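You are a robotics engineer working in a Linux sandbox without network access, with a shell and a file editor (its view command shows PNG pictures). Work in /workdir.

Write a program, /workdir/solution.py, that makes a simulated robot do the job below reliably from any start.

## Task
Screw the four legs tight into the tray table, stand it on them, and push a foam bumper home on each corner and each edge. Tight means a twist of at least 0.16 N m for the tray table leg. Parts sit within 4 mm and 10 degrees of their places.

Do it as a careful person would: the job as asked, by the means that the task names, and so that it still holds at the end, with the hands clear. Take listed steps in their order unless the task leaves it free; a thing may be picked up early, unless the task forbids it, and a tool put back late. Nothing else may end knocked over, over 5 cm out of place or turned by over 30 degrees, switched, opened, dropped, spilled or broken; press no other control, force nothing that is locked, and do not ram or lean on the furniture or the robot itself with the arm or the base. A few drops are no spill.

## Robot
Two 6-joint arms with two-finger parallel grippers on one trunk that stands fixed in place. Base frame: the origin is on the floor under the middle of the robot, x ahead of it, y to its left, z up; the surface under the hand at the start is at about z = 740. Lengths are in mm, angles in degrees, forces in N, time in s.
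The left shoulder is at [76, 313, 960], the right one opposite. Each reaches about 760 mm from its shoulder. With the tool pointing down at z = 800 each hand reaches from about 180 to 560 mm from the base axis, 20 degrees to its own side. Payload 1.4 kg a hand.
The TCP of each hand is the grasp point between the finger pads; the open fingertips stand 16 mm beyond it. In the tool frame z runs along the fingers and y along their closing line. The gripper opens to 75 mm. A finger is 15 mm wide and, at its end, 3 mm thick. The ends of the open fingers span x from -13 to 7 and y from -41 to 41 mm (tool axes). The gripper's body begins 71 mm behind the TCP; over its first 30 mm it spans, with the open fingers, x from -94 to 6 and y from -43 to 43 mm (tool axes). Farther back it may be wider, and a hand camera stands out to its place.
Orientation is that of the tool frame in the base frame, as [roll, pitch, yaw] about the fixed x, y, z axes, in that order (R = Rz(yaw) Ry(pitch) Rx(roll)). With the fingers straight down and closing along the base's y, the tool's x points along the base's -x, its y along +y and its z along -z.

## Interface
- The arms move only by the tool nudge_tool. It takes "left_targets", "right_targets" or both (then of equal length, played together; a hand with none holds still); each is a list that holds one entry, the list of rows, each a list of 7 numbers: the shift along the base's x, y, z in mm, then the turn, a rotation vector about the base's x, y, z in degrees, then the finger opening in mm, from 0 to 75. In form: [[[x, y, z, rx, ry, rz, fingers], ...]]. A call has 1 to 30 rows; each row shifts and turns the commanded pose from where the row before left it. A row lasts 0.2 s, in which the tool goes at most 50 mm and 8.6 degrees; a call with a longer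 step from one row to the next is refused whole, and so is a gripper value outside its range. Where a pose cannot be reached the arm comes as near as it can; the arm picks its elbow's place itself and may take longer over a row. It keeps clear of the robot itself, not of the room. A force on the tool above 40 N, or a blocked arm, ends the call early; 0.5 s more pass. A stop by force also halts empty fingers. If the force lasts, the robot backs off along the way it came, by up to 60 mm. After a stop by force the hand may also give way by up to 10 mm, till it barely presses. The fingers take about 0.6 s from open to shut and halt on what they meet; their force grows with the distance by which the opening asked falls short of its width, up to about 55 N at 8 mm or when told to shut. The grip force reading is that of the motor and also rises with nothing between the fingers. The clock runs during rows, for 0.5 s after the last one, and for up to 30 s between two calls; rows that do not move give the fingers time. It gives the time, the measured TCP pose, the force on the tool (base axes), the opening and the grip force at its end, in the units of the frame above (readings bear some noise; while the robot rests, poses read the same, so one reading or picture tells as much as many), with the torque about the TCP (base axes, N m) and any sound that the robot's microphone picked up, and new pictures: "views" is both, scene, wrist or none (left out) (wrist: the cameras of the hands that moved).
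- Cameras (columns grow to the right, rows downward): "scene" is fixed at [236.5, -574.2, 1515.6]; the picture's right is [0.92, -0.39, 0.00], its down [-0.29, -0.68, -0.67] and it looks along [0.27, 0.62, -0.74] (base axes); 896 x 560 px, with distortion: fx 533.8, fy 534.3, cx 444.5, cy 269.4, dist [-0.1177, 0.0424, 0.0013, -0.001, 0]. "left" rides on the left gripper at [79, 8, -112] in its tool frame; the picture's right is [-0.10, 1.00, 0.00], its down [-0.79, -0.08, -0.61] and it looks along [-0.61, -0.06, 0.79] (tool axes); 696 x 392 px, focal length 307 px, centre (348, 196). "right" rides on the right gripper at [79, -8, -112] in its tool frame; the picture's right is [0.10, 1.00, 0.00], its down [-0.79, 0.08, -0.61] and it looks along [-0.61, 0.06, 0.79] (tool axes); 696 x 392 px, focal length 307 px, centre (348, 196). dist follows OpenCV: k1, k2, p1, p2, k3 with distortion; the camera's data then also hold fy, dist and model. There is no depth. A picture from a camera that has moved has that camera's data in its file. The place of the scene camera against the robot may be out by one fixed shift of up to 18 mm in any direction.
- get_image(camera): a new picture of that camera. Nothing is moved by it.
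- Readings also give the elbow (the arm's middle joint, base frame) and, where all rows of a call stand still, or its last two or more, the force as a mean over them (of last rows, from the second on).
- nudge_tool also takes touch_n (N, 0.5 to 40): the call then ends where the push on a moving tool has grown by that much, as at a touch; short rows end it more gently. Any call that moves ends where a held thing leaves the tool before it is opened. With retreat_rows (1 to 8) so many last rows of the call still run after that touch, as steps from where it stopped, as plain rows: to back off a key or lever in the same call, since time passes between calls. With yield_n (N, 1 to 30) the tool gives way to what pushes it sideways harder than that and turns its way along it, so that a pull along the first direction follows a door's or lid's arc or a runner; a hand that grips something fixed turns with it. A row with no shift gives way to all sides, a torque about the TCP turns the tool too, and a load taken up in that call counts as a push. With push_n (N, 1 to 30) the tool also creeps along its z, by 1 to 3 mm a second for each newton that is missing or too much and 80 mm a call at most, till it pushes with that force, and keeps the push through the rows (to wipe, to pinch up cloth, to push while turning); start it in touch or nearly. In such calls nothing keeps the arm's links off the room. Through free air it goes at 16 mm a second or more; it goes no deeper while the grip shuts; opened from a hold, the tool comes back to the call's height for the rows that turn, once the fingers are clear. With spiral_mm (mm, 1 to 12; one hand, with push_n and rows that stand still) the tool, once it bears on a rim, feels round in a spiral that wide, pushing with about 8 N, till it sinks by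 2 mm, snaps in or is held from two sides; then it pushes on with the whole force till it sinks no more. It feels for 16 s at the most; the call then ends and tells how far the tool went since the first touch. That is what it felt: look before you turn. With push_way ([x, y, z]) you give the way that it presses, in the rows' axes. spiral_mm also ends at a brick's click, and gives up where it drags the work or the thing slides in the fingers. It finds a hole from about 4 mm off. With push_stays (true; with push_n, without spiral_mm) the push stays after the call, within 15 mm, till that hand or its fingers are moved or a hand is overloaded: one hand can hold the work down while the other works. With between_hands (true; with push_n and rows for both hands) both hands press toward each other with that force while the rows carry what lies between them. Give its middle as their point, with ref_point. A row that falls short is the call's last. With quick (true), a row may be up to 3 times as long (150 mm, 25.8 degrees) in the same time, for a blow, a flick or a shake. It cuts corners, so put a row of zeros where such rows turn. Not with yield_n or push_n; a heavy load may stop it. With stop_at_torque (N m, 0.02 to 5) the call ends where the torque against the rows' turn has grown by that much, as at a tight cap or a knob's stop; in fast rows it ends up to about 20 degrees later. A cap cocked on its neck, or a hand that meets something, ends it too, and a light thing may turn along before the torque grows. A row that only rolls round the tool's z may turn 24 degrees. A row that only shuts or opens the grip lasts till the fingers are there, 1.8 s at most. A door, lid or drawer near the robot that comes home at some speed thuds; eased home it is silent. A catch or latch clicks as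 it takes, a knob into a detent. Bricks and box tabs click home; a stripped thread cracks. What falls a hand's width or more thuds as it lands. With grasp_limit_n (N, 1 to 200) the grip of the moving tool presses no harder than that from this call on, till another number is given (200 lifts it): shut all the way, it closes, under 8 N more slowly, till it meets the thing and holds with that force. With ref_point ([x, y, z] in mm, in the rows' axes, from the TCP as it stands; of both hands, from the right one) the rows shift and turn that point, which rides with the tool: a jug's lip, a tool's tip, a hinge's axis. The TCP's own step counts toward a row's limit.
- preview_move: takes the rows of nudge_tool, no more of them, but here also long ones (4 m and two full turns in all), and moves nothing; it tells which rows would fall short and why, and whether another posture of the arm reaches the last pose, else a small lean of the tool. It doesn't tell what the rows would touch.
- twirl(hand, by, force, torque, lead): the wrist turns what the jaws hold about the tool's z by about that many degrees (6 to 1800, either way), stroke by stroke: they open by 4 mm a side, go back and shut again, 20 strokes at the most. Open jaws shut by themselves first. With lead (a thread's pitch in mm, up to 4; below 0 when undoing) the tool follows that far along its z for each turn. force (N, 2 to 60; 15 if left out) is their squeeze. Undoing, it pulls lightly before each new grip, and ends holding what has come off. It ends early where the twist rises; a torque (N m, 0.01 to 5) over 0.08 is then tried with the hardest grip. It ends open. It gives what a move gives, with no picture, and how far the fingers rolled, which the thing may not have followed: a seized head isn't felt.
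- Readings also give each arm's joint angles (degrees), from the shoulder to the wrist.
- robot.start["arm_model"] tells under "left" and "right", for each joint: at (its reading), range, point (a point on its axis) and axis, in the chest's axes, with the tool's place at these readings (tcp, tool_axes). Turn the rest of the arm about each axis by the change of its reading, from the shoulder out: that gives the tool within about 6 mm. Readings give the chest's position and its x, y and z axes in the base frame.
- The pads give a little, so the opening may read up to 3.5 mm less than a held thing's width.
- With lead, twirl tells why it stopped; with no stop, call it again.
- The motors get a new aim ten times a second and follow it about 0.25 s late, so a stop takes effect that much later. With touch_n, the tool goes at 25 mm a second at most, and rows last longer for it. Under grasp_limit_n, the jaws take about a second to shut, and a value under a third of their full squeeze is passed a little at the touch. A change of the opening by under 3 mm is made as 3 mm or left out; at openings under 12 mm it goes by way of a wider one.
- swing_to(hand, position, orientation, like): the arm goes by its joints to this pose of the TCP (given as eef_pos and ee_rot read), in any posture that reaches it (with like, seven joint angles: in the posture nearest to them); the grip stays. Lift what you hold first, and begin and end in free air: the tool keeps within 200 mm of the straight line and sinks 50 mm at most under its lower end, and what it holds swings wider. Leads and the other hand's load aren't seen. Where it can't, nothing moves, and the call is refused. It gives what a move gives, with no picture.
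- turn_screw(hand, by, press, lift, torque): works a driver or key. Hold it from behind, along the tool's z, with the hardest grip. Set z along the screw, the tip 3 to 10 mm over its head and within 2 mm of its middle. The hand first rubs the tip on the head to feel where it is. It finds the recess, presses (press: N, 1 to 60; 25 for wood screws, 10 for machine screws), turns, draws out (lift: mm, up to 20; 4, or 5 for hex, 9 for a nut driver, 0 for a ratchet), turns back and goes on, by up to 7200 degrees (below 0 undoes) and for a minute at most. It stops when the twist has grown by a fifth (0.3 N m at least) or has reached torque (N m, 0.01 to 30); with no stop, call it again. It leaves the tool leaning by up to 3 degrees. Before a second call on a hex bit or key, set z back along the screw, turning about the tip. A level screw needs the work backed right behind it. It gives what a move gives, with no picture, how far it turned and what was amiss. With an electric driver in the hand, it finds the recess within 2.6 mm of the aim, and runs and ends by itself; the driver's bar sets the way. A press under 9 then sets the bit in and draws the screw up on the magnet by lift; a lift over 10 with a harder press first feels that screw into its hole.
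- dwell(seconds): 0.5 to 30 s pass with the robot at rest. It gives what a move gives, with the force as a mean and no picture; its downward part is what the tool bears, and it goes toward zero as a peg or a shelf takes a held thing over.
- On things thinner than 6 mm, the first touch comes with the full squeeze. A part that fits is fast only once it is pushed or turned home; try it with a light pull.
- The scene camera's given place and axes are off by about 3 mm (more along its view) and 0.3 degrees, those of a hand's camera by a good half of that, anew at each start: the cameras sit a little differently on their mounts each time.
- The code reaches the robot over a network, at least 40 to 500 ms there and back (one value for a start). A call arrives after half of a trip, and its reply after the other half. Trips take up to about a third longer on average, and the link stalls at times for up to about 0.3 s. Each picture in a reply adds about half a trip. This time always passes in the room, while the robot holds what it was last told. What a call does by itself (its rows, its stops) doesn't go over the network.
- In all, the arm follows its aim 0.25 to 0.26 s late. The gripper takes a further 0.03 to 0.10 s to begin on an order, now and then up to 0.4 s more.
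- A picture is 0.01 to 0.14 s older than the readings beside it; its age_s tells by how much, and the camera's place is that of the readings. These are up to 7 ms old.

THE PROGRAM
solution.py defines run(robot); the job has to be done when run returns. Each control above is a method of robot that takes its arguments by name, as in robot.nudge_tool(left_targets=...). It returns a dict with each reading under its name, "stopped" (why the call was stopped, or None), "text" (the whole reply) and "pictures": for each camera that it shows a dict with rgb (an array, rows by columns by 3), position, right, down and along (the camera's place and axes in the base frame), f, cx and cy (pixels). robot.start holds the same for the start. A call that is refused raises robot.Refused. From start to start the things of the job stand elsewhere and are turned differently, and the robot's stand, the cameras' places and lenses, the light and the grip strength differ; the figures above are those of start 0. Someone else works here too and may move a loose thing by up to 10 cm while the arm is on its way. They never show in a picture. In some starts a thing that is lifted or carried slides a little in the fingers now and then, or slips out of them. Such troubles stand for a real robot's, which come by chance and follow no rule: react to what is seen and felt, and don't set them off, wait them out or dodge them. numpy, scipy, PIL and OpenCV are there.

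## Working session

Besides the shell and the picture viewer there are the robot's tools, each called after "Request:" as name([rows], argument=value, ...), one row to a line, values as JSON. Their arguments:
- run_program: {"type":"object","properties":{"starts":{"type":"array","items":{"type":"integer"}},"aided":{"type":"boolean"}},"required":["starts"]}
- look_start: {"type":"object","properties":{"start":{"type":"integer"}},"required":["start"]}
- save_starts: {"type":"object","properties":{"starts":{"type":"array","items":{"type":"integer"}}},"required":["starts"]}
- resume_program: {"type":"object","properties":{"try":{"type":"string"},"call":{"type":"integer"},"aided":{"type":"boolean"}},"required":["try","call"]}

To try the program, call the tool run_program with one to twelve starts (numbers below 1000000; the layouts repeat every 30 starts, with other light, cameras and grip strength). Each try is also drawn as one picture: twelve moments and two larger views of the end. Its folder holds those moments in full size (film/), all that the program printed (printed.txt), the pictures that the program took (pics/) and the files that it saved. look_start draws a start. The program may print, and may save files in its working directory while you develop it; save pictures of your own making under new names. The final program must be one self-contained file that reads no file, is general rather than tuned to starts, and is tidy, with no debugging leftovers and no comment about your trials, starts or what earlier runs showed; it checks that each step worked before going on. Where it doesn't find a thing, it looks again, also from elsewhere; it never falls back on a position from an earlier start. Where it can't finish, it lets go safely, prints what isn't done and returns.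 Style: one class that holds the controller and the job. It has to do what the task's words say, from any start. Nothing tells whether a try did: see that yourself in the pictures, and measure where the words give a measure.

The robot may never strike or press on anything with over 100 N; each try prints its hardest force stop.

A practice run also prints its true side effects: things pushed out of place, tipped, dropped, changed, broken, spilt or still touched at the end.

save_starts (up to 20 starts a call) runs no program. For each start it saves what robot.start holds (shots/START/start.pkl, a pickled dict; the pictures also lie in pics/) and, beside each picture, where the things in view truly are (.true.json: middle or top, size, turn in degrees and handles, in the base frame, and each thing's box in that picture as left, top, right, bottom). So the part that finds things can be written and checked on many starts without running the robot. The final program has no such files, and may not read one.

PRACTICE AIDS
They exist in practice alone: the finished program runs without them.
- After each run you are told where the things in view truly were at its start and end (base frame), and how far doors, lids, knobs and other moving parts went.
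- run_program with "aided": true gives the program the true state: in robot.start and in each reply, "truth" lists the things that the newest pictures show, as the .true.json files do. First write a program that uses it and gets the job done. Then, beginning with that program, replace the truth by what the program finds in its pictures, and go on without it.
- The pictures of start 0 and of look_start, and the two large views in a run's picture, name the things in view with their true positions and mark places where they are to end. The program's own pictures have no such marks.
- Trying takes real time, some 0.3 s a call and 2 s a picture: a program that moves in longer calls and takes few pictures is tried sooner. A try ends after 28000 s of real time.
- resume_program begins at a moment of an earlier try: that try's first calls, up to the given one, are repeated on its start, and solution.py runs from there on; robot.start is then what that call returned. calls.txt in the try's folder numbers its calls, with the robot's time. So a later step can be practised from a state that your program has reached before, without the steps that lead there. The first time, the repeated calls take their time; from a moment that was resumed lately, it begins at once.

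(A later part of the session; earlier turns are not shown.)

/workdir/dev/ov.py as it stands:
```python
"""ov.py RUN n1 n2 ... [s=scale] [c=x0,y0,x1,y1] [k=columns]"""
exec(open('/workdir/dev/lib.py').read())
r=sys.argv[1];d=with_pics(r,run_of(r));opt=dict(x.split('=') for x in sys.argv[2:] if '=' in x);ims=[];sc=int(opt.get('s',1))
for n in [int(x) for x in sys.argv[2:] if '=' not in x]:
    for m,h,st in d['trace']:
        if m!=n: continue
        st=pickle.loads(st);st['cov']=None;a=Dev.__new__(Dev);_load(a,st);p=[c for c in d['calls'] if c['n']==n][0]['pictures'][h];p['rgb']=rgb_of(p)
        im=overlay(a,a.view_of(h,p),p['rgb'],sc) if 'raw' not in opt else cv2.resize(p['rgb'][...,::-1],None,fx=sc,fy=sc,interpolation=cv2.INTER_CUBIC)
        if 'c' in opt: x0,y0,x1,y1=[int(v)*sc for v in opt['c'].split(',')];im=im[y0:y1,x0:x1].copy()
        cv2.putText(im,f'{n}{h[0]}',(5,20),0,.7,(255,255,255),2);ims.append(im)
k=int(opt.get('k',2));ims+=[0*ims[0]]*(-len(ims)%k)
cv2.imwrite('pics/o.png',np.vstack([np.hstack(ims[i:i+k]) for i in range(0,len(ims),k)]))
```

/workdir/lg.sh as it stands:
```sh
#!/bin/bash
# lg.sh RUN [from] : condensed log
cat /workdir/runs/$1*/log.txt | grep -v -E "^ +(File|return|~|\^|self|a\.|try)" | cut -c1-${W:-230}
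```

```bash
cd /workdir; ./lg.sh 045 | cut -c1-230 | head -140
```

```text
[387 0] MARK step
[387 0]   fitting 0 [500.9  -6. ] long bumper 1 right 3.8 at [21.1  4.   6.7] [ 0.5  0.  -0.9] q [ 30.  58.  40.  59. -20. -40.] hold [377. -11. 901.]
[387 0] MARK fit_bumper 
[387 0] MARK pick_up right long bumper 1 12
[389 1219]   look right innov 0.8 0.29 try:229/0.57/0.55 sh2:217/0.71/0.56 le1:443/0.78/0.52
[391 1224]   grip right 0 -> 23.0 5.4
[398 1251]   grip right 0 -> 29.2 42.3
[399 1252]   look right innov 0.2 0.04 try:272/0.72/0.59 lo1:361/1.00/1.00 co4:254/0.84/0.60 lo1(array([-0.7,  3.1,  1.2]), 88.0, 81)
[399 1252]   look left innov 2.9 0.54 lo1:286/0.98/0.87 lo1(array([-3. , -1.8, -1.6]), 88.0, 81)
[399 1252]    off [ -1.7 -35.3   8.9  -9.8   0.5  -0.3] ('true', array([ -3.5, -35.1,   9. ]), -1, 81, [387.0, -12.0], -91.0) 29.2
[399 1252] MARK entry
[401 1264] entered right p [524.2  13.8 889.6] q [ 30.   58.4  38.1  61.  -21.  -39.4] lag [-1.8 -1.2  0.4  5.5  2.7 -0. ] F [2.7, 7.2, -1.6] [-0.16, -0.06, 0.04] w 29.2
[402 1265]   look right innov 0.2 0.09 lo1:382/1.00/1.00 lo1(array([-2.2, -2.7, -0.5]), 77.0, 91)
[402 1265]   look left innov 0.7 0.12 bod:38/0.00/0.14 lo1:332/0.98/0.85 lo1(array([-2.3, -2.8, -1.7]), 77.0, 91)
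[402 1265]    off [ -1.  -23.1  -0.7  -3.3  -0.  -10.9] ('true', array([ -2.5, -22. ,   0. ]), -12, 91, [387.0, -12.0], -91.0) 29.2
[402 1265]    miss [ 1.7  0.3 -2.5]
[404 1269] MARK step
[404 1269] MARK push_home long bumper 1
[404 1269]   pushing long bumper 1 0 right 2.9 at [-37.7 -21.6   6.6] [ 0.3 -0.2 -0.9] slant 0.05 q [24. 49. 56. 54. -7. 28.] hold [374. -17. 904.]
[407 1276]   look right innov 2.9 0.56 
[407 1276]   look right innov 2.8 0.58 lo1:809/0.24/0.23 co3:205/0.86/0.40
[407 1276]   look right innov 2.6 0.52 try:400/0.48/0.49 lo1:801/0.20/0.17
[407 1276]    rim [np.float64(1.46), np.float64(0.47), np.float64(0.37)] [ -5.6 -19.    1.3  -0.3   0.5 -11.8] ('true', array([ -1.5, -21.9,   0. ]), -12, 91, [387.0, -12.0], -91.0)
[409 1282]   settle right 0.95 calls 1
[410 1288] SOUND heard: snap
[410 1288] pushed 18.0 [-14.4   0.2  -0.8 -18.    0.3  -1. ] right p [521.5 -55.1 890.6] q [23.5 48.6 55.7 54.1 -5.9 27.3] lag [ 0.  -1.6 -1.1 -1.2  0.1 -0.3] F [-0.2, -0.7, -1.2] [-0.04, 0.05, -0.03] w 0.0
[412 1291]   look right innov 1.9 0.27 
[412 1291]    rim [np.float64(1.68)] [-1.8  3.4  2.9 -0.6 -0.5  0.4] ('true', array([-0.1,  1. ,  0. ]), 0, 90, [386.0, -12.0], -91.0)
[413 1294] MARK step
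[413 1294]   fitting 1 [268.9  -6.8] None
[413 1294]   plan long bumper 2 None
[413 1294]   fitting 0 [386.2 156.6] None
[413 1294]   fitting 1 [ 381.7 -173.3] short bumper 1 right 2.4 at [-33.8   4.    6.3] [ 0.1  0.  -1. ] q [ 19.  12. 110.  49.   2.   4.] hold [403.  37. 905.]
[413 1294] MARK fit_bumper 
[413 1294] MARK pick_up right short bumper 1 12
[415 1301]   look right innov 1.6 0.18 sh2:86/0.81/0.56 co3:98/0.46/0.49
[417 1306]   grip right 0 -> 20.5 8.0
[425 1330]   look right innov 2.0 0.19 sh1:157/0.98/0.89 sh1(array([-0.7, -0.5, -0.8]), -2.0, 81)
[425 1330]   look left innov 1.1 0.25 sh1:136/0.99/0.95 sh1(array([-1.2, -0.6,  0.5]), -2.0, 81)
[425 1330]    off [ -2.7 -35.8  10.7  -9.4   0.5  -0.7] ('true', array([ -4.6, -35.1,  11. ]), -1, 81, [386.0, -12.0], -91.0) 20.9
[427 1335]   grip right 0 -> 29.2 42.9
[428 1336]   look right innov 0.7 0.09 sh1:167/0.90/0.88 sh1(array([-2.7, -0.2,  3. ]), -1.0, 82)
[428 1336]   look left innov 0.1 0.04 sh1:141/0.98/0.94 sh1(array([-2.4, -0.1,  1.4]), -1.0, 82)
[428 1336]    off [ -1.8 -32.4   9.8 -10.1   0.6   0.3] ('true', array([ -2.6, -32.1,   9. ]), 0, 82, [386.0, -12.0], -91.0) 29.2
[428 1336] MARK entry
[430 1348] entered right p [ 349.2 -198.8  887.6] q [ 18.3  12.5 110.9  48.2   0.    3.5] lag [-0.8  1.  -2.6 -8.   0.1 -0.1] F [-9.0, -1.1, 1.0] [-0.05, 0.05, 0.08] w 29.2
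[431 1350]   look right innov 1.5 0.29 try:97/0.70/0.43 sh1:121/0.97/0.96 sh1(array([-1.3, -0.5,  1.6]), 18.0, 91)
[431 1350]   look left innov 0.7 0.06 sh1:212/1.00/1.00 sh1(array([-1. , -0.1,  0.2]), 18.0, 91)
[431 1350]    off [  0.1 -18.4  -0.8   0.2  -0.2  18.5] ('true', array([ -1.6, -18.9,   0. ]), 19, 91, [387.0, -12.0], -91.0) 29.2
[431 1350]    miss [-6.2  2.6 -0.5]
[433 1354] MARK step
[433 1354] MARK push_home short bumper 1
[433 1354]   pushing short bumper 1 1 right 1.7 at [ 10.8 -22.   12.6] [ 0.   0.3 -1. ] slant 0.0 q [  3.  16. 109.  53. -13.  97.] hold [406.  37. 906.]
[436 1362]   look right innov 1.2 0.22 lo1:107/0.46/0.49
[436 1362]   look right innov 1.3 0.22 lo1:107/0.46/0.49
[436 1362]   look right innov 1.2 0.23 lo1:107/0.53/0.56
[436 1362]    rim [np.float64(1.56), np.float64(1.57), np.float64(1.9)] [ -0.  -18.4  -1.3   0.5   0.6  19.2] ('true', array([ -0.6, -18.8,   0. ]), 19, 91, [386.0, -12.0], -91.0)
[437 1365]   settle right 0.45 calls 0
[438 1371] pushed 18.0 [-0.  14.4 -0.1 -0.  18.  -0.1] right p [ 403.1 -201.9  897. ] q [  2.1  16.3 108.9  52.5 -13.   97. ] lag [ 0.5  0.6  1.   0.9  0.3 -0.6] F [0.3, -0.7, 0.7] [0.01, -0.01, -0.02] w 0.0
[440 1374]   look right innov 0.8 0.21 lo2:811/0.48/0.46 sh1:311/0.03/0.05
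[440 1374]   look right innov 0.8 0.2 lo2:826/0.49/0.46 sh1:316/0.11/0.13
[440 1374]   look right innov 0.8 0.2 lo2:811/0.48/0.46 sh1:559/0.04/0.05
[440 1374]   look right innov 1.1 0.21 sh1:857/0.10/0.11 try:32/0.50/0.58
[440 1374]   look right innov 0.8 0.2 sh1:847/0.92/0.58
[440 1374]   look right innov 0.8 0.2 lo2:826/0.49/0.46 sh1:290/0.06/0.08
[440 1374]   look right innov 1.1 0.21 try:80/0.20/0.26 lo2:565/0.67/0.55 sh1:778/0.03/0.04
[440 1374]   look right innov 0.9 0.21 
[440 1374]   look right innov 0.9 0.21 
[440 1374]    rim [np.float64(0.07), np.float64(0.24), np.float64(0.1), np.float64(0.21), np.float64(1.5), np.float64(0.13), np.float64(0.07), np.float64(1.55), np.float64(1.52)] [ -3.6 -13.    2.4   0.9   0.5  14.3] ('true', arra
[440 1374] MARK step
[440 1374] MARK push_home short bumper 1
[440 1374]   pushing short bumper 1 1 right 1.7 at [ -8.  -22.   12.6] [ 0.   0.3 -1. ] slant 0.0 q [  4.  12. 114.  52. -13.  97.] hold [406.  40. 907.]
[442 1383]   look right innov 0.6 0.15 sh1:720/0.92/0.44 co2:331/0.87/0.49
[442 1383]   look right innov 0.6 0.15 sh1:726/0.94/0.50 co2:315/0.91/0.49
[442 1383]   look right innov 0.6 0.15 sh1:711/0.88/0.43 co2:398/0.72/0.43
[442 1383]    rim [np.float64(1.35), np.float64(1.44), np.float64(1.31)] [ -4.6 -13.1   3.6   1.6   0.4  14.2] ('true', array([ -6., -14.,   0.]), 14, 91, [386.0, -11.0], -91.0)
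[443 1386]   settle right 0.1 calls 0
[444 1393] pushed 23.0 [ 0.  18.4 -0.1  0.  23.  -0.2] right p [ 378.3 -168.4  910.8] q [  4.4  12.3 113.9  51.1 -20.5  97.1] lag [-1.4  0.9  0.8  1.3  7.8  0.5] F [0.4, 4.5, 5.7] [0.08, 0.02, 0.05] w 0.0
[446 1396]   look right innov 0.8 0.26 lo2:563/0.40/0.38! sh1:498/0.11/0.12
[446 1396]   look right innov 0.8 0.26 lo2:541/0.40/0.39! sh1:522/0.03/0.04
[446 1396]   look right innov 0.7 0.25 lo2:548/0.41/0.38 sh1:392/0.11/0.11
[446 1396]   look right innov 0.7 0.25 sh1:583/0.11/0.13
[446 1396]   look right innov 0.8 0.25 try:49/0.27/0.28 lo2:377/0.37/0.34! sh1:419/0.09/0.10
[446 1396]   look right innov 0.7 0.24 try:89/0.73/0.22 sh1:452/0.22/0.22
[446 1396]   look right innov 0.7 0.25 try:124/0.81/0.23 sh1:448/0.28/0.28
[446 1396]   look right innov 0.8 0.26 try:126/0.11/0.17 lo2:400/0.35/0.33! sh1:386/0.02/0.04
[446 1396]   look right innov 0.7 0.25 try:131/0.82/0.23 sh1:399/0.44/0.40
[446 1396]    rim [np.float64(0.23), np.float64(0.06), np.float64(0.22), np.float64(0.24), np.float64(0.19), np.float64(0.44), np.float64(0.56), np.float64(0.06), np.float64(0.84)] [ -0.  -16.    0.    0.   -0.   14.6] ('true', ar
[446 1396] MARK step
[446 1396] MARK push_home short bumper 1
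[446 1396]   pushing short bumper 1 1 right 1.7 at [  4.  -22.   12.6] [ 0.   0.3 -1. ] slant 0.0 q [  3.  14. 111.  52. -13.  97.] hold [405.  39. 908.]
[448 1406]   look right innov 0.4 0.15 sh1:780/0.89/0.53
[448 1406]   look right innov 0.4 0.15 sh1:882/0.17/0.15
[448 1406]   look right innov 0.4 0.15 sh1:750/0.93/0.56
[448 1406]    rim [np.float64(1.42), np.float64(0.33), np.float64(1.49)] [ -1.9 -20.2   2.6  -0.6   0.2  21.2] ('true', array([ -4.4, -21.9,   0. ]), 21, 91, [386.0, -11.0], -91.0)
[449 1409]   settle right 0.08 calls 0
[450 1416] pushed 27.0 [-0.  21.6 -0.2 -0.  27.  -0.2] right p [ 388.8 -165.8  910.6] q [  4.6  14.7 110.8  51.8 -20.5  96.3] lag [-1.4  0.7  0.9  1.1  7.9  0.4] F [-0.2, 4.7, 5.9] [0.03, -0.02, 0.02] w 0.0
[452 1419]   look right innov 0.7 0.24 lo2:544/0.44/0.42! sh1:497/0.07/0.08
[452 1419]   look right innov 0.7 0.24 lo2:526/0.44/0.42! sh1:301/0.05/0.07
[452 1419]   look right innov 0.7 0.24 lo2:433/0.46/0.43! sh1:337/0.18/0.19
[452 1419]   look right innov 0.5 0.22 sh1:571/0.14/0.16
[452 1419]   look right innov 0.7 0.23 try:49/0.27/0.28 lo2:419/0.38/0.36! sh1:370/0.06/0.08
[452 1419]   look right innov 0.5 0.22 try:89/0.82/0.31 sh1:460/0.14/0.15
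[452 1419]   look right innov 0.5 0.22 try:132/0.26/0.28 lo2:382/0.43/0.43 sh1:360/0.02/0.04
[452 1419]   look right innov 0.7 0.24 try:145/0.89/0.33 lo2:251/0.61/0.58 sh1:412/0.32/0.30
[452 1419]   look right innov 0.9 0.24 try:139/0.88/0.33 lo2:392/0.53/0.52
[452 1419]    rim [np.float64(0.15), np.float64(0.12), np.float64(0.37), np.float64(0.3), np.float64(0.13), np.float64(0.3), np.float64(0.06), np.float64(0.61), np.float64(1.53)] [ -0.8 -21.    4.   -0.6   0.3  22.4] ('true', arra
[452 1419] tray [386.5  -6.9 884.2] 89.96612448729988 {'corner bumper 3', 'leg 1', 'corner bumper 2', 'corner bumper 4', 'leg 3', 'leg 2', 'corner bumper 1', 'long bumper 1', 'leg 4'}
[452 1419] MARK end
```

```bash
cd /workdir; python3 dev/ov.py 045_start22 431 k=2 raw=1; cp pics/o.png pics/o1.png; python3 - <<'E'
import cv2,glob,numpy as np,os
f=sorted(glob.glob('/workdir/runs/045_start22/pics/*.png'),key=lambda f:int(os.path.basename(f).split('_')[0]))
print([os.path.basename(x) for x in f])
ims=[cv2.imread(x) for x in f[-8:-2]]
cv2.imwrite('/workdir/pics/o.png',np.vstack([np.hstack(ims[i:i+2]) for i in (0,2,4)]))
E
```

```text
['460_right.png', '470_left.png', '470_right.png', '473_left.png', '473_right.png', '479_right.png', '484_right.png', '487_right.png', '497_right.png', '497_left.png', '500_left.png', '500_right.png', '504_right.png', '504_left.png', '509_right.png', '513_right.png', '515_right.png', '519_right.png', '521_right.png', '526_right.png']
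```

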